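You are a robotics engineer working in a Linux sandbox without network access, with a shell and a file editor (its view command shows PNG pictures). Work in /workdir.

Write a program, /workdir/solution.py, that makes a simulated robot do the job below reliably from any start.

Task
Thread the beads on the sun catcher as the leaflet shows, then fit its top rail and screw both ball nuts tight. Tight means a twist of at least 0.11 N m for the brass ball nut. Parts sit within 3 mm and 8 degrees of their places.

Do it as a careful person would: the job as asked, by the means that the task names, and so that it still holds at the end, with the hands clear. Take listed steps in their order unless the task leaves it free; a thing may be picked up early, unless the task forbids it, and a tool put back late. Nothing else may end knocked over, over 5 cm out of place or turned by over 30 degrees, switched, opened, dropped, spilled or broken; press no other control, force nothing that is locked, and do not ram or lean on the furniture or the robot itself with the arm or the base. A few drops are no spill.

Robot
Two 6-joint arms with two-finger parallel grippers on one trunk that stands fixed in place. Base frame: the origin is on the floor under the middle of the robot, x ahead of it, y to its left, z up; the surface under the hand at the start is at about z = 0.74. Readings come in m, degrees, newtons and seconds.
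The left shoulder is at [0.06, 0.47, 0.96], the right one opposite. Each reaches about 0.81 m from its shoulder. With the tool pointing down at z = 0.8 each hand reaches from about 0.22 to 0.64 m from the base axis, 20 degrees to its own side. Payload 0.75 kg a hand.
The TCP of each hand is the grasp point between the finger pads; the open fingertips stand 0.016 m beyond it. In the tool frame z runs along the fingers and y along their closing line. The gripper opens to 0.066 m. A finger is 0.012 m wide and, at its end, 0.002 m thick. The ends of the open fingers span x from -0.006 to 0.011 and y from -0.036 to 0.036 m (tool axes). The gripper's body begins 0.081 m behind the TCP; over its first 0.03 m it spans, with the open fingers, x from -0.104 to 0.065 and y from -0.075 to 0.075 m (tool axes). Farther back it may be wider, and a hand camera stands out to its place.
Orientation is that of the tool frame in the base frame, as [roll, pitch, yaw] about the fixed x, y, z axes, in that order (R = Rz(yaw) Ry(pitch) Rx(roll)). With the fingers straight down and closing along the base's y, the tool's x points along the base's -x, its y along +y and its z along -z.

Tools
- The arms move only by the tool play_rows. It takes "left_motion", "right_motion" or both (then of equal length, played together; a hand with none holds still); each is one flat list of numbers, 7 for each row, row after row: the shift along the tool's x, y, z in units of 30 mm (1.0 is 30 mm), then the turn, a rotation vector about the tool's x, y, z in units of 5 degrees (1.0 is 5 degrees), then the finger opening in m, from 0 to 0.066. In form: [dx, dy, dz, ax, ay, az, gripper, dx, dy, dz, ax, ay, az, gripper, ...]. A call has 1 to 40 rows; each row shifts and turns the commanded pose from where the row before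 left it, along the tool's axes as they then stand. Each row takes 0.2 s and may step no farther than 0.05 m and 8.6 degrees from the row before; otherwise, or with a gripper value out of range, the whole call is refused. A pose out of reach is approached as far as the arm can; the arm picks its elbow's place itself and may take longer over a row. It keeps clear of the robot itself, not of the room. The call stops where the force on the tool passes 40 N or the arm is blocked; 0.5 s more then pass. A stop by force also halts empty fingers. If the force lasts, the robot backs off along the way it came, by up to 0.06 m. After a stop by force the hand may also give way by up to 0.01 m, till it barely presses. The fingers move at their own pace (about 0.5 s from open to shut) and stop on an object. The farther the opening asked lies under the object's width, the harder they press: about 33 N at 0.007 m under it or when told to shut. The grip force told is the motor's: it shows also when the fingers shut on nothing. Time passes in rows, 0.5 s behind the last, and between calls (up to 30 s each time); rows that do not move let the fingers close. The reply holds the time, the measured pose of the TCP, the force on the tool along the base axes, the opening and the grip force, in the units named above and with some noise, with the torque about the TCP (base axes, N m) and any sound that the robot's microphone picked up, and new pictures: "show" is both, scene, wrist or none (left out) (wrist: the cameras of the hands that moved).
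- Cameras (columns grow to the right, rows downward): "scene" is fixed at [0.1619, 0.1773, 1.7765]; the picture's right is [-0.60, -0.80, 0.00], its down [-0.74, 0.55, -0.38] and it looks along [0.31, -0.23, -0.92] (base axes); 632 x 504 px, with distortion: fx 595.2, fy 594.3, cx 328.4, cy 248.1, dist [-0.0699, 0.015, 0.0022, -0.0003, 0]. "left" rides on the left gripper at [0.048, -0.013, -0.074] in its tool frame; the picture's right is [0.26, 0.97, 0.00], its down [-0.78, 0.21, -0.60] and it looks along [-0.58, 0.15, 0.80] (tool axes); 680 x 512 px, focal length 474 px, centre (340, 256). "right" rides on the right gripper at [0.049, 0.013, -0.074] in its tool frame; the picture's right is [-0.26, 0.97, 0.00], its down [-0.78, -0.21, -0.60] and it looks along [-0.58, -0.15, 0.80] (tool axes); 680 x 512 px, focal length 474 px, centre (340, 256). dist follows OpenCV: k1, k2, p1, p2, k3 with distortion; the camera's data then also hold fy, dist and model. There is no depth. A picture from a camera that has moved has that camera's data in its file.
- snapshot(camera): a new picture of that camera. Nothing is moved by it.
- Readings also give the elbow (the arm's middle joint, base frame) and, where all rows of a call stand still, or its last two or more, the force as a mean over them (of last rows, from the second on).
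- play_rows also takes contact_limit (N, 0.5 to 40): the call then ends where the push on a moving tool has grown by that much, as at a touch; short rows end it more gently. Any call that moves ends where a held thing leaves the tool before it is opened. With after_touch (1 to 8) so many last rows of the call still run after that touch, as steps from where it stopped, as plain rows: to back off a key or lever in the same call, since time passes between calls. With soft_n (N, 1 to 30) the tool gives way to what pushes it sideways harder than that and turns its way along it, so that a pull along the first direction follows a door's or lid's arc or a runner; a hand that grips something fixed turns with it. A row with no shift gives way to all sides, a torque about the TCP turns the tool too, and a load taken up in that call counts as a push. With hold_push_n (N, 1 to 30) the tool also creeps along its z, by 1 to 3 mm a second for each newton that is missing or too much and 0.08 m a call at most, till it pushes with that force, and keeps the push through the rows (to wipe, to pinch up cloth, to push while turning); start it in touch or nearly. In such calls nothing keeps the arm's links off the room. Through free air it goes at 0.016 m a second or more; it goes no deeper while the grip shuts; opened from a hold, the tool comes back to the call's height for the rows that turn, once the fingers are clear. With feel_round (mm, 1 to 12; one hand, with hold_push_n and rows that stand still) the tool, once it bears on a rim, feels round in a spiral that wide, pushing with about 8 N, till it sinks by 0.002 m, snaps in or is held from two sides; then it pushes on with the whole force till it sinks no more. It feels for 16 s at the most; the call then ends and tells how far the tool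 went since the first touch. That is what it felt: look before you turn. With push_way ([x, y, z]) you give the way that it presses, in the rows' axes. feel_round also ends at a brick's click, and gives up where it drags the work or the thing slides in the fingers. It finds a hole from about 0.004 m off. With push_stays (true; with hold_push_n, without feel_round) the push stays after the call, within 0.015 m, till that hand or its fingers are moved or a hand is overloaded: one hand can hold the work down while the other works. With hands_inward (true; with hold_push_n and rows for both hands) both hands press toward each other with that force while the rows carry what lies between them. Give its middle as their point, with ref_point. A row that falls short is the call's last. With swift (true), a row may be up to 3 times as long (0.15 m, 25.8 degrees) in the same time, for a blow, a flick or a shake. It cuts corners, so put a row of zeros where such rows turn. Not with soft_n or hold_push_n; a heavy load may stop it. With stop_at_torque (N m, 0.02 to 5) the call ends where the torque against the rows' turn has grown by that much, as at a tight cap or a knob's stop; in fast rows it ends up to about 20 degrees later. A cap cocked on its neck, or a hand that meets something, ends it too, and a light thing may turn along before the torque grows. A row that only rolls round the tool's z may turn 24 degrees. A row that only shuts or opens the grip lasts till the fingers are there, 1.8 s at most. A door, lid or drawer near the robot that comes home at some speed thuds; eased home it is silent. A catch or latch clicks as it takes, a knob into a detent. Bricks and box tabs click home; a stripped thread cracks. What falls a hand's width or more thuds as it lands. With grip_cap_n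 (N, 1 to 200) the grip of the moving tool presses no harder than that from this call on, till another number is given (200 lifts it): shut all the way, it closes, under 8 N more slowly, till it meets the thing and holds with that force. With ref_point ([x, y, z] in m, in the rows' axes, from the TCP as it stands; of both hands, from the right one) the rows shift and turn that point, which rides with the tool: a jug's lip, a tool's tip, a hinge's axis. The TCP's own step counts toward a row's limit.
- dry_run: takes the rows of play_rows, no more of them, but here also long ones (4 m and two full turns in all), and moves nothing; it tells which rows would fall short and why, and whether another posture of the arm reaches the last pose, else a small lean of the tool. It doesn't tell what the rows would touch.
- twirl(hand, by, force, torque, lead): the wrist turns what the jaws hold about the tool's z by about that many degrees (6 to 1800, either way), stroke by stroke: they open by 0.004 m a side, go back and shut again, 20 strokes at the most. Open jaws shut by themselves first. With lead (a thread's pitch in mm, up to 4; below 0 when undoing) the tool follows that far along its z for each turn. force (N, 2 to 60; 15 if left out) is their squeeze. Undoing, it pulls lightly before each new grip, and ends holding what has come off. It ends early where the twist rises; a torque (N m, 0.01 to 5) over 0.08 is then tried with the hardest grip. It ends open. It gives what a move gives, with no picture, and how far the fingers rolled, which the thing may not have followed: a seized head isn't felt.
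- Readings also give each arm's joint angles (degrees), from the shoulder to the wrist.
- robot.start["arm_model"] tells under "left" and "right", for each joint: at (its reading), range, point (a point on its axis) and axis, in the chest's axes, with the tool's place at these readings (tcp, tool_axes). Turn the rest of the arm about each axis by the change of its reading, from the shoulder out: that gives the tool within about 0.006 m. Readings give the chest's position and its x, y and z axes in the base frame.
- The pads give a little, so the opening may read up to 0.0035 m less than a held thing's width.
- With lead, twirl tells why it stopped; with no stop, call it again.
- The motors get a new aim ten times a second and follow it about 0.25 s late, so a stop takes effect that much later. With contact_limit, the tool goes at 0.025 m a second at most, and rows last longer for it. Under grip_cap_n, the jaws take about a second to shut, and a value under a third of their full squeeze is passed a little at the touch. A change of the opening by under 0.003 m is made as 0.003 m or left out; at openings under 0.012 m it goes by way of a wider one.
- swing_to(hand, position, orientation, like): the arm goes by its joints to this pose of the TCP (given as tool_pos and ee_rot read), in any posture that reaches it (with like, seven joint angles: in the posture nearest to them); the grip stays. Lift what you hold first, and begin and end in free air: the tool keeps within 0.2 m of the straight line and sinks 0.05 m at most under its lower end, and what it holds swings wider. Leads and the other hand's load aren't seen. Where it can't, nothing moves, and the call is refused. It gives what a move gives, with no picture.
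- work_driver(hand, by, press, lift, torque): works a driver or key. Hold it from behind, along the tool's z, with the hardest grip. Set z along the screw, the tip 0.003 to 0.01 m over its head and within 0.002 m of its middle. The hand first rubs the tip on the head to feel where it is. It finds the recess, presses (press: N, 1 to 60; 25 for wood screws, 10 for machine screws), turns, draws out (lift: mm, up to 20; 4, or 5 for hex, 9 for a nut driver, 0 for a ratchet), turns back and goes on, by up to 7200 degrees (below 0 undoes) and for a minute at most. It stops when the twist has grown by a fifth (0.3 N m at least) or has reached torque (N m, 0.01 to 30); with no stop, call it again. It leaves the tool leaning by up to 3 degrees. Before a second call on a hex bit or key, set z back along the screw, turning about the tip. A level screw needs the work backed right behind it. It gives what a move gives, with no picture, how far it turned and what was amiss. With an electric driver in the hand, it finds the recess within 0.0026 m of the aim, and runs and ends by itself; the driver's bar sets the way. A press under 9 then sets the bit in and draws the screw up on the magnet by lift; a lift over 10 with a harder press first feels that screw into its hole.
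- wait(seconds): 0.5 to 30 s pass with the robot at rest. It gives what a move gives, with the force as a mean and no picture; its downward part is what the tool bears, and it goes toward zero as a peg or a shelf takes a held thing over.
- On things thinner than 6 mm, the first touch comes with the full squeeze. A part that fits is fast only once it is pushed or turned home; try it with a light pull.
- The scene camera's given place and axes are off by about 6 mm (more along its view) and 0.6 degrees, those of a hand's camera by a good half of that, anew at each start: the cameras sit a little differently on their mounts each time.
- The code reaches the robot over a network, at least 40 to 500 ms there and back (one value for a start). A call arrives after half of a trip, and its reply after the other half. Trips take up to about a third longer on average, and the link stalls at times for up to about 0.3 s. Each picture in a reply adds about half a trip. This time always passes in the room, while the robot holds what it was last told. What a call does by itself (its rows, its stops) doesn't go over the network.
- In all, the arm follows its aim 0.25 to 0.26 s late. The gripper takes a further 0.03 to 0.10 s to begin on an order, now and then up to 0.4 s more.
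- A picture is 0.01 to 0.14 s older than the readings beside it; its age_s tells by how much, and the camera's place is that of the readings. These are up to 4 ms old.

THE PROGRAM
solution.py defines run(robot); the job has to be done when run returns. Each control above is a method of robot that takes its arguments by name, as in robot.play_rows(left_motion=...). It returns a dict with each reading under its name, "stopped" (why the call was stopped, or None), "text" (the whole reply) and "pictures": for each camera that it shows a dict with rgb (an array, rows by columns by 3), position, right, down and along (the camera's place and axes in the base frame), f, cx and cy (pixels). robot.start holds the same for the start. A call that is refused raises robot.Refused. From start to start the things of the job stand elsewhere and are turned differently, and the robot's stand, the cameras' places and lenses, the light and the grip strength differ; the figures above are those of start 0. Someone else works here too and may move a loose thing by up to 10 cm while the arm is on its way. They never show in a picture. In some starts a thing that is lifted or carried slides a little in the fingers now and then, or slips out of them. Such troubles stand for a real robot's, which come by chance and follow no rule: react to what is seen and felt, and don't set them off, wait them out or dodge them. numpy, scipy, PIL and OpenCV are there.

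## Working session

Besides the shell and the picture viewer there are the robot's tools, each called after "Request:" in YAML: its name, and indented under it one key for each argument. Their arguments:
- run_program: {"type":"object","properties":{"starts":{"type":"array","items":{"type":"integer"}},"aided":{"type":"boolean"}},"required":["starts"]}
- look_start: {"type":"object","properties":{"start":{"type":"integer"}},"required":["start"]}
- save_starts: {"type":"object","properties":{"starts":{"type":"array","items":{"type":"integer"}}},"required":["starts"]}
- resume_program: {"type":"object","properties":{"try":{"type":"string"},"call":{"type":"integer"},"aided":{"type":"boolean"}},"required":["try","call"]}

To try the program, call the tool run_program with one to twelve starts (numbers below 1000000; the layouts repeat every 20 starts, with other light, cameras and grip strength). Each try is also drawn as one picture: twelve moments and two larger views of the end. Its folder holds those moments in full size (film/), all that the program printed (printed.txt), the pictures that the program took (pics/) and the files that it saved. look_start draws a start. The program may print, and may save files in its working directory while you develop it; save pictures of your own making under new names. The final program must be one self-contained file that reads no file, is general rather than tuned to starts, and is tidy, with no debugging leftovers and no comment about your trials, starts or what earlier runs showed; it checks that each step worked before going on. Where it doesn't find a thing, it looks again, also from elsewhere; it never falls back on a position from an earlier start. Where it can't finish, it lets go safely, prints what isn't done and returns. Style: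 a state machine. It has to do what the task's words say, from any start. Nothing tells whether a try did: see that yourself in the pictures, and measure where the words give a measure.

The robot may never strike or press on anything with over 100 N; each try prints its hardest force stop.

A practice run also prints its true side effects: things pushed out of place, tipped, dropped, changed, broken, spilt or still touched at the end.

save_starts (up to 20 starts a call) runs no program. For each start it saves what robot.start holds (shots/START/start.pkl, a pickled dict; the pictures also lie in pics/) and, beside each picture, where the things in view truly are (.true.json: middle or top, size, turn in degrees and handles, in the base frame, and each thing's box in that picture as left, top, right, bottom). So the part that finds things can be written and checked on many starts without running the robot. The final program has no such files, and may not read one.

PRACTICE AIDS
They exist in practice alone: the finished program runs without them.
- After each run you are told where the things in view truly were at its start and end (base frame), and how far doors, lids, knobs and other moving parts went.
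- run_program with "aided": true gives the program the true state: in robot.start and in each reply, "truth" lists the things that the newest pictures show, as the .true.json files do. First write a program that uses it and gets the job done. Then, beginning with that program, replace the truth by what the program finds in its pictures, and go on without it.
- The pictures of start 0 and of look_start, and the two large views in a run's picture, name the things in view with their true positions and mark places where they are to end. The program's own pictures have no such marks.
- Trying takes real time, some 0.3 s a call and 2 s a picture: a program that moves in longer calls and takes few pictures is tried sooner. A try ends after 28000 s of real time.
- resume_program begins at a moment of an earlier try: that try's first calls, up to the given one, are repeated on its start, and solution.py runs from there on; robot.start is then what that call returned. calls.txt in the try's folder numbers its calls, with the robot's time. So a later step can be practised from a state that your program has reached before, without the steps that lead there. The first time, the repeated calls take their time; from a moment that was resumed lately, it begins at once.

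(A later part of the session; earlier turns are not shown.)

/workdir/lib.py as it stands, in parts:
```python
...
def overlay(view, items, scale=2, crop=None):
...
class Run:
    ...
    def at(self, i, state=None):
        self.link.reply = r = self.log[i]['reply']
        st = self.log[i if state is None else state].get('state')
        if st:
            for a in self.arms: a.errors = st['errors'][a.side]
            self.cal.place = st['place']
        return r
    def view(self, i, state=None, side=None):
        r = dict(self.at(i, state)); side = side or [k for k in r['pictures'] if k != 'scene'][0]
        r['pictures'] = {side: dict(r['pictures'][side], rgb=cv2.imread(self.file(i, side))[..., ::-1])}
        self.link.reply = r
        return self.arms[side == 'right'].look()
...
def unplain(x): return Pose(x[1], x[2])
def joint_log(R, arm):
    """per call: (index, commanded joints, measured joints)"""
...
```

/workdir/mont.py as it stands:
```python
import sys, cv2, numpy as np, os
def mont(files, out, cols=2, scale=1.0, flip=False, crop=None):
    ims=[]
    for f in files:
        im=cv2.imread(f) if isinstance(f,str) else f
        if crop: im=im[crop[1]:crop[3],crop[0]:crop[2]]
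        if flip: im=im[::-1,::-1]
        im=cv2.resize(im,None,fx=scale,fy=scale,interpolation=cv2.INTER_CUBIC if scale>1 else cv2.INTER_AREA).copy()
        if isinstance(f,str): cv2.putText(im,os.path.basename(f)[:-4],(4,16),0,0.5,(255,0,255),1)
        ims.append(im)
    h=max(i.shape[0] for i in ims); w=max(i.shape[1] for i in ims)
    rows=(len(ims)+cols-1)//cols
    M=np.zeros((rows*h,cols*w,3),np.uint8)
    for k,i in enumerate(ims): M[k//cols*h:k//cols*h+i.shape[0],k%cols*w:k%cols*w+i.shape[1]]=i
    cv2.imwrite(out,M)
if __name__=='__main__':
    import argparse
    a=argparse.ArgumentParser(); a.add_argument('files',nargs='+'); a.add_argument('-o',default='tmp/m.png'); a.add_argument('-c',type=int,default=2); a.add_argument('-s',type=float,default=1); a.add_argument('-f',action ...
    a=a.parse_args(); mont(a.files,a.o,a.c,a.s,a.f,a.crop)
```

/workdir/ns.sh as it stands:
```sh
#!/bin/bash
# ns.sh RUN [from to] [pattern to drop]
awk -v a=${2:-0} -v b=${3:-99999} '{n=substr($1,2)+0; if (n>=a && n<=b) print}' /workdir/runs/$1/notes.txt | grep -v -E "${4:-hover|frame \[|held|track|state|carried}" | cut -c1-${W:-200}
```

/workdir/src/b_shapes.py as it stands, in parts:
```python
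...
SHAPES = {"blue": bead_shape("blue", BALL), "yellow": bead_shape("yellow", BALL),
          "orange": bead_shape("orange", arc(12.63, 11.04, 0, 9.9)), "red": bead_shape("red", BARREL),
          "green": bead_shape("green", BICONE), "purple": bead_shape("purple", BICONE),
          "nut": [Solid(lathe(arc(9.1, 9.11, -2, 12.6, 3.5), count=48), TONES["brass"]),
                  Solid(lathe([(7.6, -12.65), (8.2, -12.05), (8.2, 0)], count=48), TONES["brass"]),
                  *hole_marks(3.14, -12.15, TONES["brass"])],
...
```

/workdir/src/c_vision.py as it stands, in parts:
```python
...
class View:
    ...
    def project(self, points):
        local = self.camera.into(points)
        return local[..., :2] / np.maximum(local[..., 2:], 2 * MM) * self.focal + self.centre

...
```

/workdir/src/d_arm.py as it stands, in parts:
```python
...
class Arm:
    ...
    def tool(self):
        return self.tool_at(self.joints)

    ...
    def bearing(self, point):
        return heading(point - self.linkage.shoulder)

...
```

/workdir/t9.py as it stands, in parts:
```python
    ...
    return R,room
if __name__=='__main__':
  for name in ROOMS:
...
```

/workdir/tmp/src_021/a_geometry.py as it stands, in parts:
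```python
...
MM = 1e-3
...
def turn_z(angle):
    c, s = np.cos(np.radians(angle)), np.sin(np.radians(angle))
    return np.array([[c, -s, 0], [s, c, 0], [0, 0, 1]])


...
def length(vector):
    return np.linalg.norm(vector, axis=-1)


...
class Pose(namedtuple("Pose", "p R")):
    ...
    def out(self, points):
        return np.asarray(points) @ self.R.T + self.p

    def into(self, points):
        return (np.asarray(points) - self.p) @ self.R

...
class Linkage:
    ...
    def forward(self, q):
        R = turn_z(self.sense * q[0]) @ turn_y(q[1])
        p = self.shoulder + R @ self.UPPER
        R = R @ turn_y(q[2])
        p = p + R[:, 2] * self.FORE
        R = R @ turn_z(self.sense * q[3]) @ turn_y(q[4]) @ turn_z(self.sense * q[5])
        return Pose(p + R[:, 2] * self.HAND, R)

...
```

```bash
cd /workdir && ./ns.sh 022_start1 735 784 "XXX" | cut -c1-210; cat > mv.py <<'E'
"""mv.py RUN i j k ... : montage of the pictures of these calls (a-b: all with pictures)"""
from lib import *
def pics(R, args):
    idx=[]
    for a in args:
        if '-' in a:
            lo,hi=map(int,a.split('-')); idx+=[i for i in range(lo,hi+1) if R.log[i]['reply']['pictures']]
        else: idx.append(int(a))
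    return idx
def sheet(ims, labels, cols=4, width=1500):
    w=width//cols; out=[]
    for im,l in zip(ims,labels):
        im=cv2.resize(np.ascontiguousarray(im),(w,int(w*im.shape[0]/im.shape[1])),interpolation=cv2.INTER_AREA); cv2.putText(im,str(l),(4,18),0,.6,(255,255,255),2); out.append(im)
    while len(out)%cols: out.append(out[0]*0)
    cv2.imwrite('/workdir/tmp/a.png',np.vstack([np.hstack(out[k:k+cols]) for k in range(0,len(out),cols)]))
if __name__=='__main__':
    R=Run(sys.argv[1]); idx=pics(R,sys.argv[2:])
    sheet([R.view(i).rgb[::-1,::-1,::-1] for i in idx],idx,4 if len(idx)>6 else 3)
E
python mv.py 022_start1 736-757 777-785
```

```text
[735 1588s] check [379.77 -52.74 143.96] [-0.4   0.13  0.   -0.21 -0.12 -0.69] [39.  5.  0.  0.  0.] [51 11  0  0  0] absent: [3. 0. 0. 0. 0.]
[735 1588s] state choose 735
[735 1588s] chosen Step(kind='purple', x=40, z=111.100) right [ 0.34 -0.21  0.75]
[735 1588s] state fetch 735
[736 1594s] track purple bead [ 338.49 -208.2   749.93] 0 [70.  0.  0. 14.  0.  0.] [83  0  0 20  0  0]
[736 1594s] mounting 28.583 [(183.263, -25, 0.036), (146.914, -25, 0.036)]
[739 1604s] hover 2 [ 0.76 -0.73  1.02]
[740 1606s] track purple bead [ 338.61 -208.1   749.95] 0 [83.  0.  0. 18.  0.  0.] [102   0   0  25   0   0]
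[743 1610s] grasp purple bead (183.263, -25, 0.036) at [ 4.24 -3.25  8.72] left -1.360
[745 1614s] held purple bead 21.5 [ 1.47 -0.97  0.78  0.1   0.07  0.14] [4.34 0.07 8.86] [55.  0.  0. 21.  0.  0.] [82  0  0 31  0  0] 39 26
[745 1614s] state thread 745
[746 1619s] held purple bead 21.5 [ 0.33  0.04  0.12  0.1  -0.    0.06] [4.44 0.07 8.92] [56.  0.  0. 28.  0.  0.] [81  0  0 31  0  0] 1 -2
[746 1619s] frame [ 0.12 -0.06 -1.86 -2.71 -3.91 -0.12] [78.  0.  0.  0.  0.  3.  0.  2.] [119   0   0  20   0   9   0  19]
[746 1619s] frame [ 0.01 -0.   -2.17 -2.99 -3.89 -0.  ] [88.  0.  0.  0.  0.  1.  0.  3.] [119   0   0  20   0  11   0  20]
[747 1621s] held purple bead 21.5 [ 0.02 -0.02  0.03  0.01  0.05  0.05] [4.45 0.12 8.97] [61.  0.  0. 15.  0.  0.] [82  0  0 31  0  0] 39 22
[747 1621s] frame [ 0.03  0.02 -2.17 -3.05 -3.86 -0.04] [84.  0.  0.  0.  0.  0.  0.  0.] [110   0   0  19   0   0   0   0]
[752 1630s] hover 4 [ 0.13 -0.75  0.93]
[753 1631s] held purple bead 21.5 [-0.28  0.28 -0.08 -0.02 -0.   -0.05] [4.43 0.12 8.91] [66.  0.  0. 21.  0.  0.] [82  0  0 31  0  0] 39 -1
[753 1631s] frame [ 0.04  0.   -2.15 -3.06 -3.92 -0.17] [101.   0.   0.   0.   0.   3.   0.   0.] [141   0   0   0   0  84   0  35]
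[753 1631s] frame [ 0.09  0.01 -2.13 -5.51 -1.98 -0.13] [103.   0.   0.   0.   0.   8.   0.   0.] [141   0   7   0   0  88   0  35]
[753 1631s] TROUBLE the frame isn't where it was
[753 1631s] state recover 753
[755 1637s] held purple bead 21.5 [-0.01  0.02  0.03  0.2  -0.03  0.15] [4.63 0.09 9.06] [70.  0.  0. 25.  0.  0.] [82  0  0 31  0  0] 1 -3
[758 1642s] put purple bead left 2.947 lean 2.204
[764 1665s] state survey 764
[777 1698s] surveyed 4 ['rail', 'nut', 'nut']
[777 1698s] state place_frame 777
[777 1698s] state choose 777
[777 1698s] chosen Step(kind='purple', x=40, z=111.100) right [ 0.34 -0.2   0.75]
[778 1704s] state fetch 778
[779 1708s] track purple bead [ 339.31 -201.16  749.95] 0 [70.  0.  0. 14.  0.  0.] [84  0  0 20  0  0]
[779 1708s] mounting 42.128 [(183.936, -25, 0.036), (-37.574, -25, 0.036)]
[782 1719s] stopped stopped in row 4 (right hand): the force on the tool passed its limit at 55 N (the readings are from after the stop); the commanded pose is now the measured one
[782 1719s] TROUBLE the right arm stopped: stopped in row 4 (right hand): the force on the tool passed its limit at 55 N (the readings are from after the stop); the commanded pose is now the measured 
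[782 1719s] state recover 782
```

View /workdir/tmp/a.png

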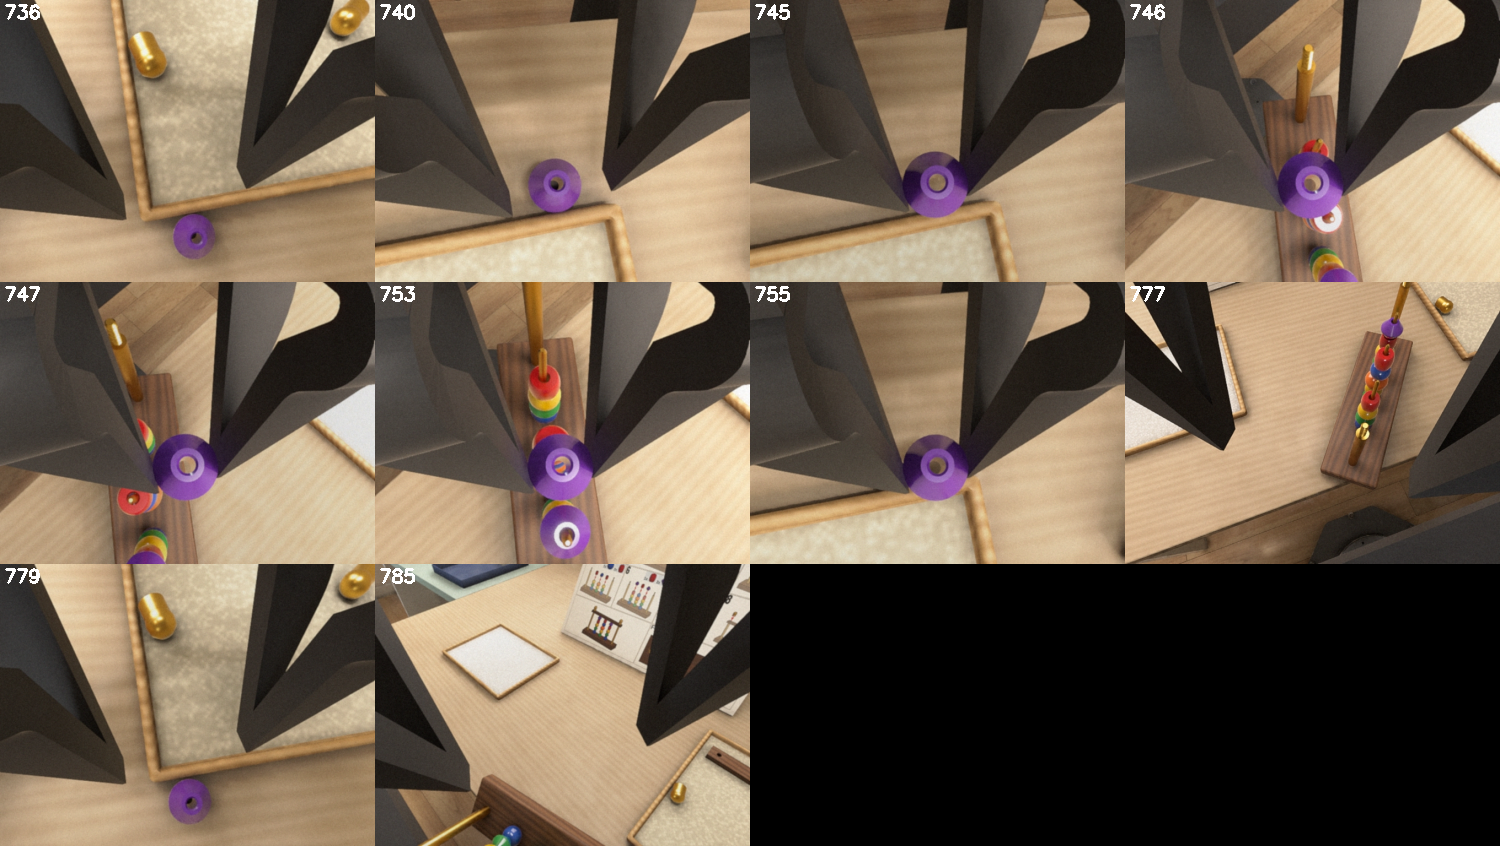

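```bash
cd /workdir && W=170 ./ns.sh 022_start1 181 249 "state"; W=150 ./ns.sh 022_start1 476 646 "state|frame|held" | head -40
```

```text
[181 419s] check [382.23 -55.6  143.84] [-0.39 -0.08 -0.05  0.72  0.14  0.29] [41.  4.  0.  0.  0.] [47 11  0  0  0] absent: [1. 4. 0. 0. 0.]
[181 419s] chosen Step(kind='yellow', x=0, z=51.7) left [0.49 0.37 0.75]
[182 425s] track yellow bead [493.9  375.32 749.98] 0 [62.  0. 17.  0.  0.] [82  0 21  0  0]
[182 425s] mounting 18.463 [(87.713, -25, 0.035), (91.512, -25, 0.035)]
[186 436s] hover 3 [ 1.35 -0.3  -0.47]
[187 438s] track yellow bead [493.68 375.39 750.03] 0 [75.  0. 21.  0.  0.] [101   0  26   0   0]
[190 442s] grasp yellow bead (87.713, -25, 0.035) at [ 3.01 -0.25  8.11] left -1.430
[192 446s] held yellow bead 20.6 [-0.12  0.19  0.21  0.29  0.15 -0.14] [3.3  0.15 7.97] [53.  0. 16.  0.  0.] [83  0 33  0  0] 39 38 SLID [-1.15 -1.09  0.36  1.31 -0.05 -
[193 452s] held yellow bead 20.6 [ 0.08  0.74 -0.01  0.02 -0.05  0.07] [ 4.34 -0.1   6.3 ] [59.  0. 20.  0.  0.] [83  0 33  0  0] 39 4
[193 452s] frame [ 0.17 -0.21  0.14  0.77 -0.15 -0.56] [169.  21.  10.   0.   0.   0.   0.   0.] [177  26  30   0   0   0   0   0]
[194 455s] held yellow bead 20.6 [ 0.53  0.05  0.31  0.03  0.06 -0.04] [ 4.37 -0.04  6.26] [55.  0. 21.  0.  0.] [84  0 34  0  0] 39 5
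[194 455s] frame [ 0.25 -0.26  0.13  0.75 -0.17 -0.76] [86. 10. 36. 46.  0.  0.  0.  0.] [91 16 47 64  0  0  0  0]
[207 480s] hover 12 [ 0.72  0.14 -0.04]
[208 482s] held yellow bead 20.3 [-0.27  0.98 -0.2   0.14  0.    0.12] [ 4.51 -0.04  6.38] [51.  0.  9.  0.  0.] [82  0 34  0  0] 39 55 SLID [-0.39  4.06  0.27  0.94 -0.1
[208 482s] frame [ 0.22 -0.26  0.24  0.79 -0.   -0.89] [197.  19.   0.   2.   2.   0.   0.   0.] [207  56   0   2  10   0   0   0]
[208 482s] over [ 1.33 -0.51  4.71] lean 3.746
[222 509s] hover 12 [ 0.6  -0.37  0.31]
[223 510s] held yellow bead 20.3 [ 0.46 -0.2   0.11  0.02 -0.01  0.07] [ 5.33 -0.18  5.12] [60.  0. 18.  0.  0.] [82  0 33  0  0] 39 8
[223 510s] frame [ 0.2  -0.28  0.22  1.08  0.38 -0.85] [193.   0.   0.   0.   0.   0.   0.   0.] [201  56   0   0   0   0   0   0]
[223 510s] over [ 0.81 -0.7   3.73] lean 0.663
[230 524s] hover 7 [-0.33 -0.33  0.12]
[231 525s] held yellow bead 20.3 [-0.15  0.04 -0.16 -0.02  0.02  0.  ] [ 5.31 -0.16  5.12] [66.  0. 20.  0.  0.] [82  0 33  0  0] 39 -4
[231 525s] frame [ 0.14 -0.28  0.24  1.04  0.42 -0.82] [191.   9.   0.   0.   0.   0.   0.   0.] [199  57   0   0   0   0   0   0]
[231 525s] over [-0.52 -0.5   3.59] lean 0.510
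[233 528s] touch True [ 2.04 -1.01  2.71] [2.1, -2.0, 8.6]
[234 530s] held yellow bead 20.0 [ 0.09 -2.16  0.37 -0.1   0.   -0.07] [ 5.21 -0.16  5.05] [56.  0.  6.  0.  0.] [80  0 34  0  0] 39 68 SLID [-2.83 -7.54 -1.06 -0.17  0.0
[234 530s] frame [-0.05 -0.21  0.23  0.41  0.79 -0.81] [205.  16.   0.   0.   0.   0.   0.   0.] [211  54   0   0   0   0   0   0]
[234 530s] in [ 1.67 -0.97  2.52] 7.160 [2.2, -2.5, 7.1]
[236 534s] held yellow bead 20.0 [-0.07  0.07 -0.04  0.1  -0.03 -0.17] [4.22 0.06 6.68] [51.  0. 24.  0.  0.] [80  0 34  0  0] 39 0
[236 534s] frame [ 0.28 -0.41  0.25 -2.66  3.19 -0.83] [91. 16. 41. 54.  0. 16.  0.  9.] [97 19 60 75  0 32  0 18]
[240 541s] hover 3 [ 0.33  0.11 -0.27]
[241 542s] held yellow bead 20.0 [ 0.51 -0.45  0.26 -0.02 -0.01 -0.06] [4.2  0.05 6.62] [51.  0. 24.  0.  0.] [79  0 34  0  0] 39 18
[241 542s] frame [ 0.29 -0.35  0.22 -2.91  3.36 -1.11] [199.  28.   0.   0.  29.   0.   0.   0.] [209  65   0   0  38   0   0   0]
[241 542s] over [ 0.22 -0.14  3.43] lean 0.972
[245 548s] touch False [ -0.07  -0.26 -10.27] [0.6, -0.6, 0.9]
[246 549s] held yellow bead 20.0 [-0.16 -0.23  0.14  0.05  0.   -0.09] [4.25 0.05 6.53] [58.  0. 24.  0.  0.] [79  0 34  0  0] 39 13
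[246 549s] frame [ 0.29 -0.38  0.18 -3.02  3.37 -1.28] [188.  40.   0.   0.  15.   0.   0.   0.] [212  72   0   0  19   0   0   0]
[246 549s] in [ -0.16  -0.26 -10.42] 0.946 [0.4, -0.2, 0.7]
[249 559s] check [379.31 -52.19 143.97] [ 0.06 -0.    0.03  0.43  0.49 -0.63] [34.  5.  0.  0.  0.] [46 10  0  0  0] absent: [4. 0. 0. 0. 0.]
[249 559s] chosen Step(kind='green', x=-40, z=51.7) right [ 0.4  -0.36  0.75]
[476 1056s] check [378.83 -52.36 143.89] [ 0.01 -0.34 -0.01  0.4   0.05  0.62] [38.  6.  0.  0.  0.] [46 10  0  0  0] absent: [9. 1. 0. 0. 0.]
[476 1056s] chosen Step(kind='red', x=40, z=91.3) right [ 0.4  -0.28  0.75]
[478 1063s] track red bead [ 393.47 -285.19  754.82] 0 [27.  0. 16.  0.  0.] [69  0 20  0  0]
[478 1063s] mounting 7.5 [(29.028, -25, 0.032), (147.022, -25, 0.032)]
[483 1072s] hover 4 [ 0.05 -0.67 -0.2 ]
[484 1073s] track red bead [ 393.74 -285.39  754.8 ] 0 [44.  0.  5.  0.  0.] [82  0 24  0  0]
[487 1077s] grasp red bead (29.028, -25, 0.032) at [2.64 0.6  8.56] left -0.891
[510 1128s] hover 17 [ 0.25 -2.2  -0.13]
[511 1129s] over [-1.71  3.38  6.02] lean 1.350
[529 1164s] hover 17 [-1.76  0.81  2.01]
[530 1165s] over [ 0.73 -3.35  4.85] lean 1.241
[542 1189s] hover 12 [ 0.12 -1.01 -0.57]
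[543 1190s] over [ 0.23 -0.86  2.84] lean 1.142
[561 1227s] hover 17 [0.19 2.06 1.84]
[562 1228s] over [ 0.03 -2.01  3.24] lean 1.541
[580 1264s] hover 17 [0.52 1.01 1.73]
[581 1265s] over [ 0.13 -1.45  1.03] lean 0.980
[598 1300s] hover 17 [ 0.08 -1.19 -0.  ]
[599 1301s] over [-0.11 -1.24  2.93] lean 1.018
[602 1307s] hover 3 [ 0.32 -0.14  0.45]
[603 1308s] over [-0.04 -1.63  2.53] lean 0.934
[619 1341s] hover 16 [0.89 0.13 0.63]
[620 1342s] over [-0.12 -1.99  2.72] lean 0.763
[626 1354s] hover 6 [0.13 0.65 1.01]
[627 1355s] over [-0.46 -1.43  2.56] lean 0.489
[628 1358s] hover 1 [ 0.61 -0.05  0.08]
[629 1359s] over [ 0.22 -2.02  1.97] lean 0.632
[640 1381s] hover 11 [ 0.29 -0.84  1.25]
[641 1382s] over [-0.21 -0.62  4.25] lean 0.026
[645 1388s] touch False [ -0.99  -0.95 -11.58] [1.2, 2.6, 1.7]
[646 1389s] in [ -0.5   -1.29 -12.41] 1.073 [2.1, 2.5, 0.8]
```

```bash
cd /workdir && cat > hv.py <<'E'
"""hv.py RUN calls... : crops of the held part with the fit (and the 'slid' fit)"""
from mv import *
R=Run(sys.argv[1]); ims=[]; labels=[]
for i in pics(R,sys.argv[2:]):
    for n in R.log[i]['notes']:
        if n[0] in('held','track','nut','check'):
            v=R.view(i); d=n[2]
            for key in ('pose','slid'):
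                if key in d and (key=='pose' or 'SLID' in n[1]):
                    P=unplain(d[key]); ims.append(overlay(v,[(SHAPES[d['kind']],P)],3,(v.project(P.p),80))); labels.append(f"{i} {key}")
sheet(ims,labels,5)
E
python hv.py 022_start1 187-246; python - <<'E'
from lib import *
R=Run('022_start1')
for i in (187,192,193,194,208,223,231,234,236,241,246):
    v=R.view(i); T=[t for t in R.log[i]['reply'].get('truth',[]) if 'yellow' in t['name']]
    t=min(T,key=lambda t:length(np.array(t['centre'])-v.tool.p))
    print(i, v.tool.into(np.array(t['centre']))/MM, t['tilt'], v.opening)
E
```

```text
187 [-5.4   4.13 26.95] 0 0.0351
192 [1.99 2.73 7.64] 2 0.0206
193 [2.69 1.72 6.19] 2 0.0206
194 [2.29 1.87 5.8 ] 1 0.0206
208 [2.77 1.49 5.97] 5 0.0203
223 [2.9  2.17 6.29] 1 0.0203
231 [2.39 1.63 5.98] 1 0.0203
234 [3.15 1.41 5.08] 7 0.02
236 [2.35 1.18 5.51] 2 0.02
241 [3.36 1.37 5.42] 0 0.02
246 [3.6  1.92 5.38] 0 0.02Traceback (most recent call last):
  File "/workdir/hv.py", line 9, in <module>
    if key in d and (key=='pose' or 'SLID' in n[1]):
                                    ^^^^^^^^^^^^^^
ValueError: The truth value of an array with more than one element is ambiguous. Use a.any() or a.all()
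```

View /workdir/tmp/a.png

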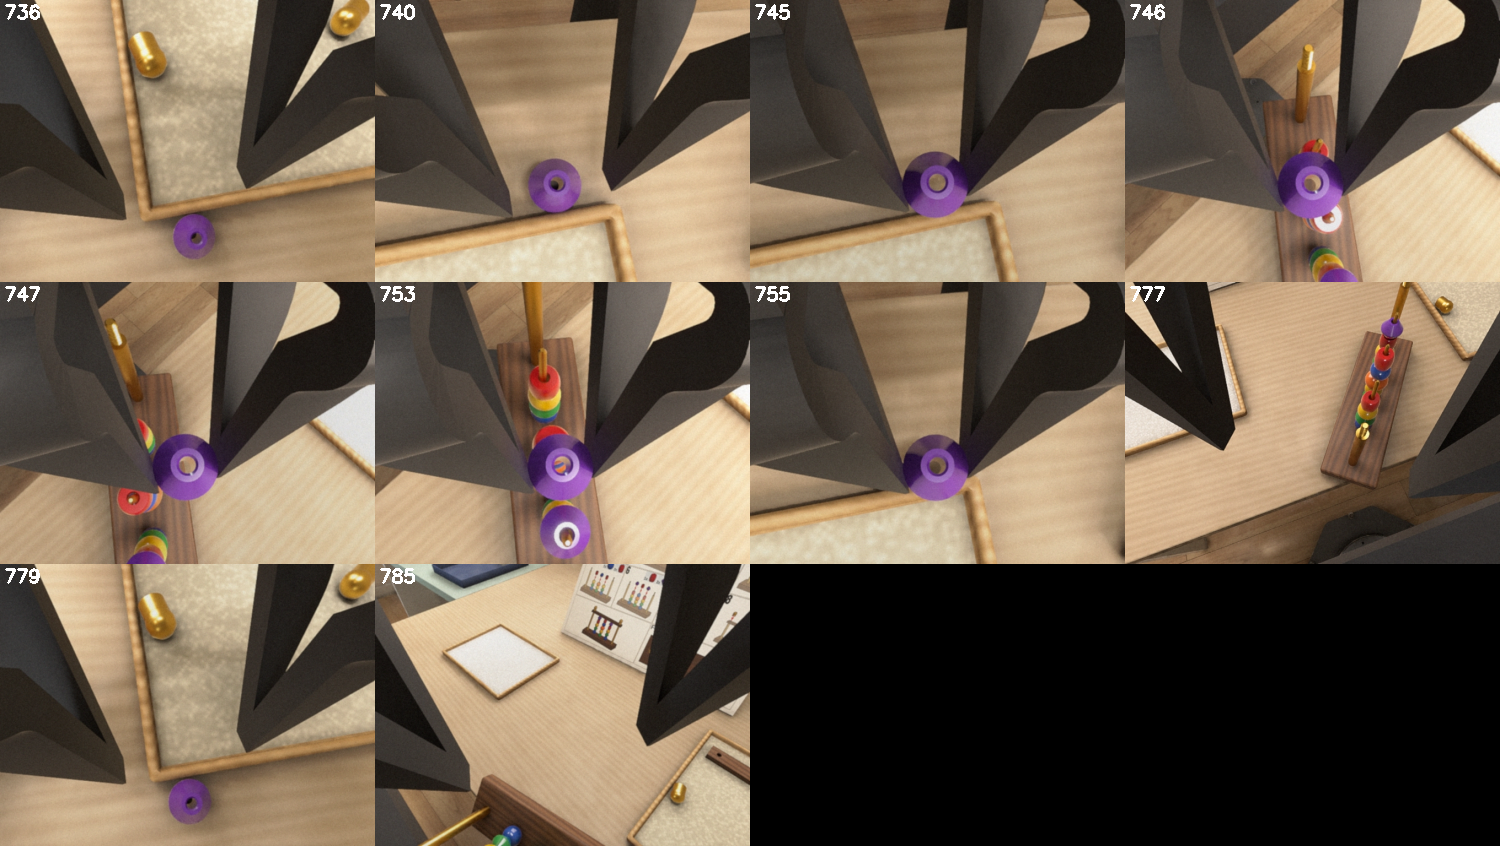

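```bash
cd /workdir && sed -i "s/'SLID' in n\[1\]/any(str(w)=='SLID' for w in n[1])/" hv.py && rm tmp/a.png && python hv.py 022_start1 187-246
```

```text
(no output)
```

View /workdir/tmp/a.png

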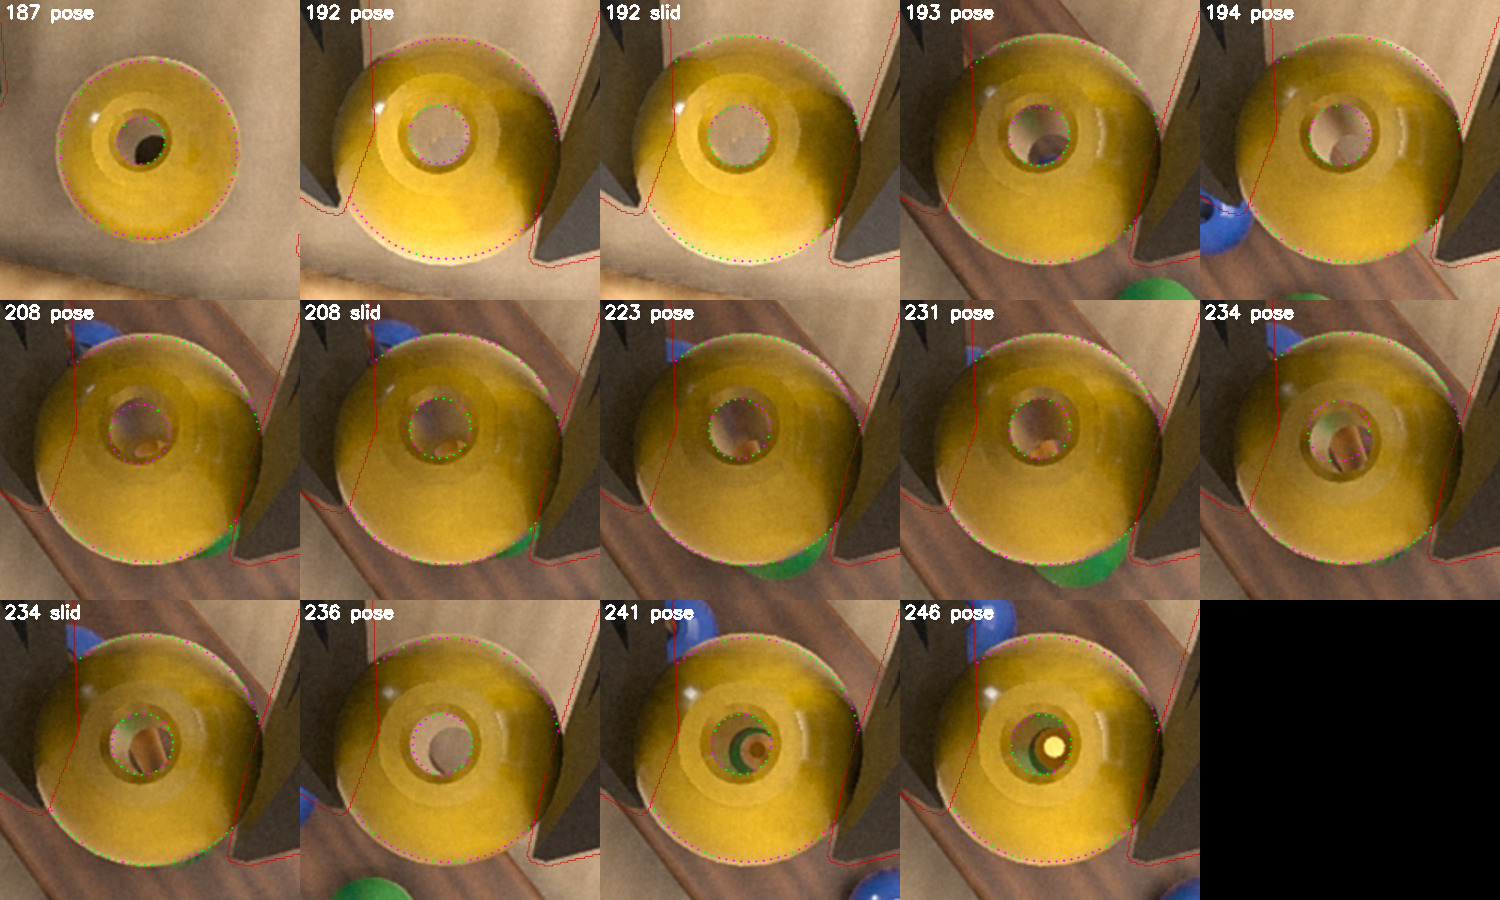

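```bash
cd /workdir && cat > t18.py <<'E'
from lib import *
for name in sys.argv[1:]:
    R=Run(name); line=""
    for i,e in enumerate(R.log):
        for tag,what,d in e['notes']:
            if tag=='chosen':
                print(line); step=what[0]; line=f"{i} {step[0][:3]} {step[1]} {what[1][0]}: "; k={-40:1,0:2,40:3,-88:6,88:7}[step[1]]
            if tag=='frame' and 'slip_on' in e['stack'] or tag=='frame' and 'look' in e['stack'] and 'thread' in e['stack']:
                f,x=what[1],what[2]
                if 'look_beside' in e['stack']: line+=f"B {f[k]:.0f}/{x[k]} {f[1:].sum()-f[k]:.0f}/{x[1:].sum()-x[k]} | "
                elif 'lower' not in e['stack']: line+=f"{f[1:].sum():.0f}/{x[1:].sum()} "
            if tag=='touch': line+=f"T{'x' if what[0] else 'o'} "
    print(line)
E
python t18.py 022_start1 022_start5 022_start2 | cut -c1-150
```

```text
79 gre 0 l: B 21/33 38/40 | B 54/65 101/140 | 41/90 To 
117 blu -40 l: B 25/35 39/44 | B 41/59 48/58 | 63/92 To 
150 blu 40 l: B 27/37 118/196 | B 47/55 182/264 | 96/181 To 
181 yel 0 l: B 10/30 21/26 | B 36/47 56/80 | 23/68 0/56 9/57 Tx B 41/60 95/144 | 57/103 To 
249 gre -40 r: B 28/43 155/204 | B 12/27 18/24 | 167/242 To 
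278 gre 40 l: B 17/26 10/26 | B 28/56 8/24 | 54/95 To 
329 ora 0 r: B 20/36 72/101 | B 8/26 37/55 | 152/221 To 
367 yel -40 r: B 21/33 130/179 | B 2/12 0/0 | 136/204 To 
398 yel 40 l: B 13/25 4/17 | B 23/50 3/9 | 15/64 21/66 To 
435 red -40 l: B 4/21 10/13 | B 3/26 17/40 | 21/29 To 
476 red 40 r: B 10/31 3/9 | B 4/21 2/3 | 68/132 82/159 84/152 85/158 85/157 85/156 78/157 84/158 87/157 92/157 76/152 To 
649 blu 0 l: B 9/26 0/0 | B 12/39 74/118 | 127/186 To 
679 pur -40 l: B 8/15 27/34 | B 18/24 32/42 | 37/63 To 
708 red 0 r: B 10/20 74/103 | B 7/17 0/0 | 110/165 To 
735 pur 40 r: B 0/20 5/28 | B 0/20 4/31 | B 0/19 0/0 | 3/119 8/130 
777 pur 40 r: 

75 gre 0 r: B 42/52 60/70 | B 20/31 31/38 | 62/92 71/98 To 
106 blu -40 l: B 23/32 17/26 | B 43/60 13/19 | 50/84 To 
136 blu 40 l: B 19/33 142/197 | B 55/66 65/78 | 186/230 To 
166 gre -40 l: B 8/24 14/25 | B 37/52 9/13 | 53/88 To 
198 yel 0 l: B 8/25 16/20 | B 30/49 82/112 | 181/236 To 
231 gre 40 l: B 15/24 136/197 | B 35/49 84/104 | 127/195 To 
256 ora 0 r: B 20/36 55/72 | B 7/19 18/28 | 72/98 To 
289 yel -40 r: B 29/34 96/116 | B 17/24 121/173 | 140/206 141/207 To 
315 yel 40 l: B 8/20 124/177 | B 28/45 58/76 | 108/167 109/168 To 
354 red -40 l: B 6/23 0/14 | B 16/36 0/0 | 17/52 26/54 To 
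385 red 40 r: B 13/29 5/9 | B 2/23 0/0 | 109/155 To 
412 blu 0 l: B 6/17 0/0 | B 11/35 85/109 | 152/191 To 
447 red 0 r: B 14/19 15/26 | B 3/15 79/98 | 118/166 To 
476 pur -40 r: B 15/22 33/37 | B 8/18 122/150 | 84/121 To 
501 pur 40 l: B 8/13 93/139 | B 13/26 62/85 | 10/93 63/95 69/96 To 
538 rai 0 r: 
566 nut -88 r: B 17/27 11/18 | B 22/28 0/0 | 
621 nut -88 r: B 18/27 13/17 | B 19/27 0/0 | 0/0 Tx 
657 nut 88 r: 
696 nut 88 r: 
718 nut 88 r: 
740 nut 88 r: 
762 nut 88 r: 
784 nut 88 r: 
806 nut 88 r: 

79 gre 0 r: B 31/44 50/58 | B 13/22 122/163 | 182/235 198/236 To 
111 blu 40 l: B 26/42 27/37 | B 42/67 26/33 | 77/116 98/162 116/166 To 
163 blu -40 l: 
182 blu -40 l: B 42/55 58/72 | B 50/66 57/69 | 
237 blu -40 l: B 1/16 58/65 | B 26/36 64/90 | 145/282 97/279 129/278 
300 blu -40 l: B 21/26 80/104 | B 29/42 90/113 | 98/130 117/161 101/159 101/159 To 
364 yel 0 r: B 26/40 34/38 | B 6/18 56/77 | 176/249 To 
391 gre -40 r: 
431 gre 40 l: B 19/31 32/55 | B 30/43 33/50 | 67/107 To 
465 gre -40 l: 
484 gre -40 r: 
503 gre -40 l: 
522 gre -40 r: 
541 gre -40 l: 
560 gre -40 r: 
579 gre -40 l: 
598 gre -40 r: 
```

```bash
cd /workdir && cat > t19.py <<'E'
from lib import *
R=Run(sys.argv[1]); arm=R.arms[sys.argv[2]=='right']; a,b=int(sys.argv[3]),int(sys.argv[4])
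J=joint_log(R,arm); ref=None
for i,qc,qm in J:
    if a<=i<=b:
        Pc,Pm=arm.linkage.forward(qc),arm.linkage.forward(qm)
        if ref is None: ref=Pm.p; ax=turn_z(arm.bearing(ref)); print(qm); q0=qm
        rows=np.reshape(R.log[i]['args'][arm.side+'_motion'],(-1,7))
        print(i,len(rows),'cmd',(Pc.p-ref)@ax/MM,'got',(Pm.p-ref)@ax/MM,'dq',qm-qc)
E
python t19.py 022_start1 right 492 530 | sed 's/  */ /g'
```

```text
[ 65.29 45.78 53.93 -21.25 91.65 -84.94]
492 2 cmd [ 4.48 2.15 20.04] got [0. 0. 0.] dq [-0.39 1.66 0.89 0.64 -0.3 -0.26]
493 6 cmd [ 6.89 3.94 19.72] got [ 4.44 6.41 10. ] dq [ 0.12 0.82 0.34 0.54 0.02 -0.18]
494 4 cmd [ 4.89 -0.75 5.29] got [ 2.62 5.36 -2.4 ] dq [ 0.51 0.98 -0.33 0.55 0.62 -0.31]
495 5 cmd [ 4.78 -2.6 4.29] got [ 2.75 3.31 -2.6 ] dq [ 0.56 0.73 0. 0.33 0.29 -0.21]
496 5 cmd [ 4.66 -3.16 3.68] got [ 2.25 3.35 -2.7 ] dq [ 0.67 0.51 0.32 0.23 0.1 -0.14]
497 5 cmd [ 4.69 -3.59 3.24] got [ 3.16 -0.11 -2.3 ] dq [ 0.29 0.56 0.03 0.33 0.17 -0.14]
498 5 cmd [ 4.44 -3.86 2.19] got [ 1.72 3.24 -2.7 ] dq [ 0.73 0.48 0.11 0.25 0.45 -0.18]
499 5 cmd [ 4.55 -4.11 1.48] got [ 2.46 -0.68 -3.7 ] dq [ 0.3 0.37 0.32 0.31 0.04 -0.19]
500 5 cmd [ 4.56 -3.49 1.05] got [ 2.57 -0.49 -4.6 ] dq [ 0.26 0.28 0.57 0.28 -0.26 -0.26]
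501 5 cmd [ 4.45 -2.61 0.86] got [ 4.65 -0.58 -4.5 ] dq [ 0.11 0.9 -0.65 0.31 0.35 -0.34]
502 5 cmd [ 4.02 -2.25 0.81] got [ 3.17 5.6 -2.6 ] dq [ 0.79 0.81 -0.8 0.24 0.88 -0.43]
503 5 cmd [ 3.55 -2.45 0.44] got [ 3.2 5.38 -2.4 ] dq [ 0.78 0.69 -0.72 0.24 0.68 -0.28]
504 5 cmd [ 3.12 -3.56 -0.15] got [ 1.22 3.28 -2.5 ] dq [ 0.7 0.23 0.05 0.22 0.37 -0.23]
505 5 cmd [ 3.1 -4.53 -0.97] got [ 2.46 -0.32 -4.9 ] dq [ 0.36 0.47 -0.14 0.31 0.13 -0.18]
506 5 cmd [ 3.3 -5.08 -1.33] got [ 3.15 -0.47 -5.9 ] dq [ 0.39 0.64 -0.34 0.32 0.17 -0.15]
507 5 cmd [ 3.12 -4.26 -1.04] got [ 1.71 2.88 -2.8 ] dq [ 0.72 0.36 -0.32 0.25 0.63 -0.21]
508 5 cmd [ 3.38 -4.09 -1.31] got [ 2.23 -0.7 -4.3 ] dq [ 0.28 0.3 0. 0.31 0.17 -0.17]
509 5 cmd [ 3.19 -3.22 -1.16] got [ 2.63 -0.57 -5.3 ] dq [ 0.2 0.44 -0.05 0.28 0.01 -0.3 ]
510 5 cmd [ 3.18 -2.82 -1.1 ] got [ 1.31 5.36 -2.4 ] dq [ 0.87 0.25 -0.16 0.16 0.62 -0.13]
511 1 cmd [ 3.18 -2.82 -1.1 ] got [ 1.2 5.17 -2.5 ] dq [ 0.89 0.19 -0.01 0.05 0.52 -0.15]
512 5 cmd [ 3.81 -3.49 -1.78] got [ 2.1 3.02 -2.9 ] dq [ 0.69 0.09 0.07 0.14 0.36 -0.09]
513 5 cmd [ 3.88 -3.33 -1.94] got [ 2.21 4.15 -2.9 ] dq [ 0.75 0.21 -0.21 0.26 0.61 -0.1 ]
514 5 cmd [ 4.01 -4.36 -2.45] got [ 1.62 3.77 -2.8 ] dq [ 0.87 -0. 0.11 0.16 0.54 -0.03]
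515 5 cmd [ 4.47 -5.74 -3.4 ] got [ 3.46 -0.39 -9.7 ] dq [ 0.48 0.54 0.19 0.33 -0.19 0.08]
516 6 cmd [ 4.25 -5.03 -2.15] got [ 2.49 4.45 -2.8 ] dq [ 1. 0.22 -0.26 0.19 0.72 0.03]
517 5 cmd [ 4.27 -5.78 -2.26] got [ 2.24 2.62 -3.1 ] dq [ 0.88 0.19 -0.15 0.2 0.68 0.13]
518 1 cmd [ 4.27 -5.78 -4.19] got [ 2.77 -0.24 -8.9 ] dq [ 0.55 0.32 0.32 0.22 -0.11 0.03]
519 6 cmd [ 4.13 -6.01 -1.2 ] got [ 4.12 -1.04 -5.7 ] dq [ 0.41 0.88 -0.78 0.38 0.58 0.06]
520 5 cmd [ 3.88 -5.2 -1.66] got [ 3.27 3.05 -3.2 ] dq [ 0.87 0.24 -0.14 0.13 0.25 -0.04]
521 5 cmd [ 3.6 -5.93 -1.44] got [ 3.32 -0.72 -7.2 ] dq [ 0.46 0.69 -0.19 0.32 0.02 -0.03]
522 6 cmd [ 3.16 -4.85 -0.21] got [ 1.44 4.61 -2.8 ] dq [ 0.97 0.47 -0.35 0.28 0.71 -0.05]
523 5 cmd [ 3.21 -5.12 -0.74] got [ 2.85 -0.55 -6.2 ] dq [ 0.39 0.76 -0.36 0.34 0.22 -0.04]
524 5 cmd [ 3.3 -5.02 -0.49] got [ 2.23 3.93 -3.1 ] dq [ 0.94 0.48 -0.35 0.17 0.54 0.03]
525 5 cmd [ 3.42 -5.2 -0.22] got [ 3.06 -0.88 -6.5 ] dq [ 0.36 0.61 0.05 0.31 -0.23 0.04]
526 5 cmd [ 3.43 -4.97 -0.09] got [ 3.2 -1.28 -6. ] dq [ 0.29 0.63 -0.06 0.32 -0.14 0.03]
527 6 cmd [ 3.06 -3.52 0.73] got [ 2.25 3.71 -3. ] dq [ 0.71 0.75 -0.65 0.27 0.71 -0.11]
528 5 cmd [ 3.17 -4.19 0.3 ] got [ 0.79 2.65 -3. ] dq [ 0.7 0.27 0.16 0.25 0.36 -0.09]
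529 5 cmd [ 3.5 -4.19 0.48] got [ 3.32 -2.03 -3.6 ] dq [ 0.18 0.74 -0.56 0.18 0.44 -0.56]
530 1 cmd [ 3.5 -4.19 0.48] got [ 3.41 -1.97 -3.9 ] dq [ 0.18 0.69 -0.41 0.17 0.26 -0.52]
```

```bash
cd /workdir && cat > t20.py <<'E'
from lib import *
for name in sys.argv[1:]:
    R=Run(name); line=""
    for i,e in enumerate(R.log):
        for tag,what,d in e['notes']:
            if tag=='grasp':
                print(line); line=f"{i} {what[0][:3]} t{what[1][1]} z={what[3][2]:.1f} "; last=None
            if tag=='held' and d['kind'] not in('rail','nut'):
                v=R.view(i) if False else None
                r=R.at(i); arm=R.arms[bool(e['args'].get('right_motion'))]
                T=[t for t in r.get('truth',[]) if d['kind'] in t['name']]
                slid=any(str(w)=='SLID' for w in what)
                est=arm.tool.into(unplain(d['slid' if slid else 'pose']).p)/MM
                if T:
                    t=min(T,key=lambda t:length(np.array(t['centre'])-arm.tool.p)); tr=arm.tool.into(np.array(t['centre']))/MM
                    if slid or last is None or abs(tr[2]-last)>1.5 or 'lower' in e['stack']:
                        line+=f"| {i%100} {'S' if slid else ''}{est[2]:.1f}/{tr[2]:.1f} "; last=tr[2]
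    print(line)
E
python t20.py 022_start1 022_start5 022_start2 | grep -v -E " (rai|nut) " | cut -c1-150
```

```text
90 gre t-25 z=8.1 | 92 7.9/8.7 | 93 7.9/6.0 | 14 7.8/6.8 
127 blu t-25 z=7.8 | 29 7.9/8.7 | 30 7.9/5.3 | 47 7.9/5.7 
158 blu t-25 z=10.3 | 60 10.1/10.5 | 61 S8.3/8.8 | 78 8.5/8.2 
190 yel t-25 z=8.1 | 92 S6.2/7.6 | 94 6.3/5.8 | 8 S5.0/6.0 | 34 S5.1/5.1 | 46 6.5/5.4 
259 gre t-25 z=9.6 | 61 9.2/9.1 | 62 9.1/7.5 | 75 9.0/8.2 
291 gre t0 z=8.0 | 93 7.5/7.9 | 94 7.5/4.7 
311 gre t-25 z=8.6 | 13 8.2/9.2 | 14 8.3/6.9 | 26 8.1/6.4 
340 ora t-25 z=10.2 | 42 10.5/10.6 | 58 10.5/8.9 | 64 10.5/9.2 
375 yel t-20 z=9.0 | 77 8.9/8.6 | 95 8.8/8.1 
410 yel t-25 z=8.0 | 12 7.6/9.0 | 14 7.6/6.0 | 32 7.4/6.5 
444 red t-25 z=8.7 | 46 8.9/9.7 | 47 S5.9/6.7 | 73 5.9/6.1 
487 red t-25 z=8.6 | 89 8.7/8.2 | 90 S5.6/8.0 | 91 S4.8/7.9 | 3 4.6/6.0 | 46 4.9/5.8 
658 blu t-25 z=8.3 | 60 7.9/7.4 | 61 7.8/5.2 | 76 7.9/5.5 
688 pur t-25 z=10.7 | 90 10.4/11.1 | 91 10.3/8.5 | 5 10.2/7.8 
717 red t-25 z=8.1 | 19 S7.8/7.3 | 32 7.7/6.5 
743 pur t-25 z=8.7 | 45 8.9/7.4 

84 gre t-25 z=8.6 | 86 8.2/8.0 | 3 8.0/7.6 
115 blu t-25 z=9.3 | 17 9.4/9.5 | 33 9.2/9.2 
144 blu t-25 z=9.9 | 46 10.4/9.6 | 63 10.4/9.8 
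174 gre t-25 z=10.5 | 76 S8.5/10.3 | 77 S7.1/10.6 | 95 7.5/11.1 
206 yel t-25 z=9.5 | 8 9.2/8.3 | 28 9.1/9.2 
239 gre t-25 z=9.0 | 41 8.8/9.1 | 42 S10.9/9.1 | 53 10.6/8.5 
268 ora t-25 z=8.8 | 70 9.0/9.5 | 86 8.9/8.1 
297 yel t-25 z=10.2 | 99 9.7/9.0 | 12 9.6/10.2 
325 yel t-25 z=8.7 | 27 8.6/8.0 | 51 8.5/9.2 
362 red t-25 z=9.2 | 64 S5.7/8.4 | 82 5.8/9.9 
396 red t-25 z=8.1 | 98 S5.9/8.2 | 9 6.0/8.7 
424 blu t-25 z=9.1 | 26 8.9/8.3 | 44 8.9/8.8 
459 red t-20 z=9.8 | 61 9.6/10.1 | 73 9.8/9.4 
484 pur t-25 z=9.1 | 86 S6.5/9.2 | 98 6.6/9.5 
512 pur t-25 z=10.2 | 14 10.1/9.1 | 35 9.9/9.6 

88 gre t-25 z=9.3 | 90 9.4/12.9 | 91 9.3/9.1 | 8 9.4/9.8 
121 blu t-30 z=10.3 | 23 S9.5/3.8 | 25 9.5/7.9 | 39 S8.0/5.1 | 51 7.9/2.7 | 60 7.8/2.6 
195 blu t-40 z=9.6 | 97 9.3/4.3 | 98 9.2/7.0 | 13 S8.3/1.9 
246 blu t40 z=9.2 | 48 8.9/7.8 | 49 9.0/5.1 | 75 8.9/7.6 
310 blu t-40 z=9.2 | 12 9.1/6.3 | 30 S6.8/5.3 | 61 6.7/5.0 
373 yel t-25 z=8.4 | 75 8.6/11.2 | 76 8.8/8.7 | 88 8.8/8.0 
413 gre t-25 z=29.0 
440 gre t-30 z=10.7 | 42 S11.1/5.3 | 44 11.1/9.3 | 62 11.0/8.9 
```

```bash
cd /workdir && rm tmp/a.png; python - <<'E'
from mv import *
ims=[];labels=[]
for name,idx in (('022_start5',(364,398,486,176,242)),('022_start1',(490,447,161))):
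    R=Run(name)
    for i in idx:
        for n in R.log[i]['notes']:
            if n[0]=='held':
                v=R.view(i); d=n[2]
                for key in ('pose','slid'):
                    P=unplain(d[key]); ims.append(overlay(v,[(SHAPES[d['kind']],P)],3,(v.project(P.p),80))); labels.append(f"{i} {key}")
sheet(ims,labels,6,1560)
E
```

```text
(no output)
```

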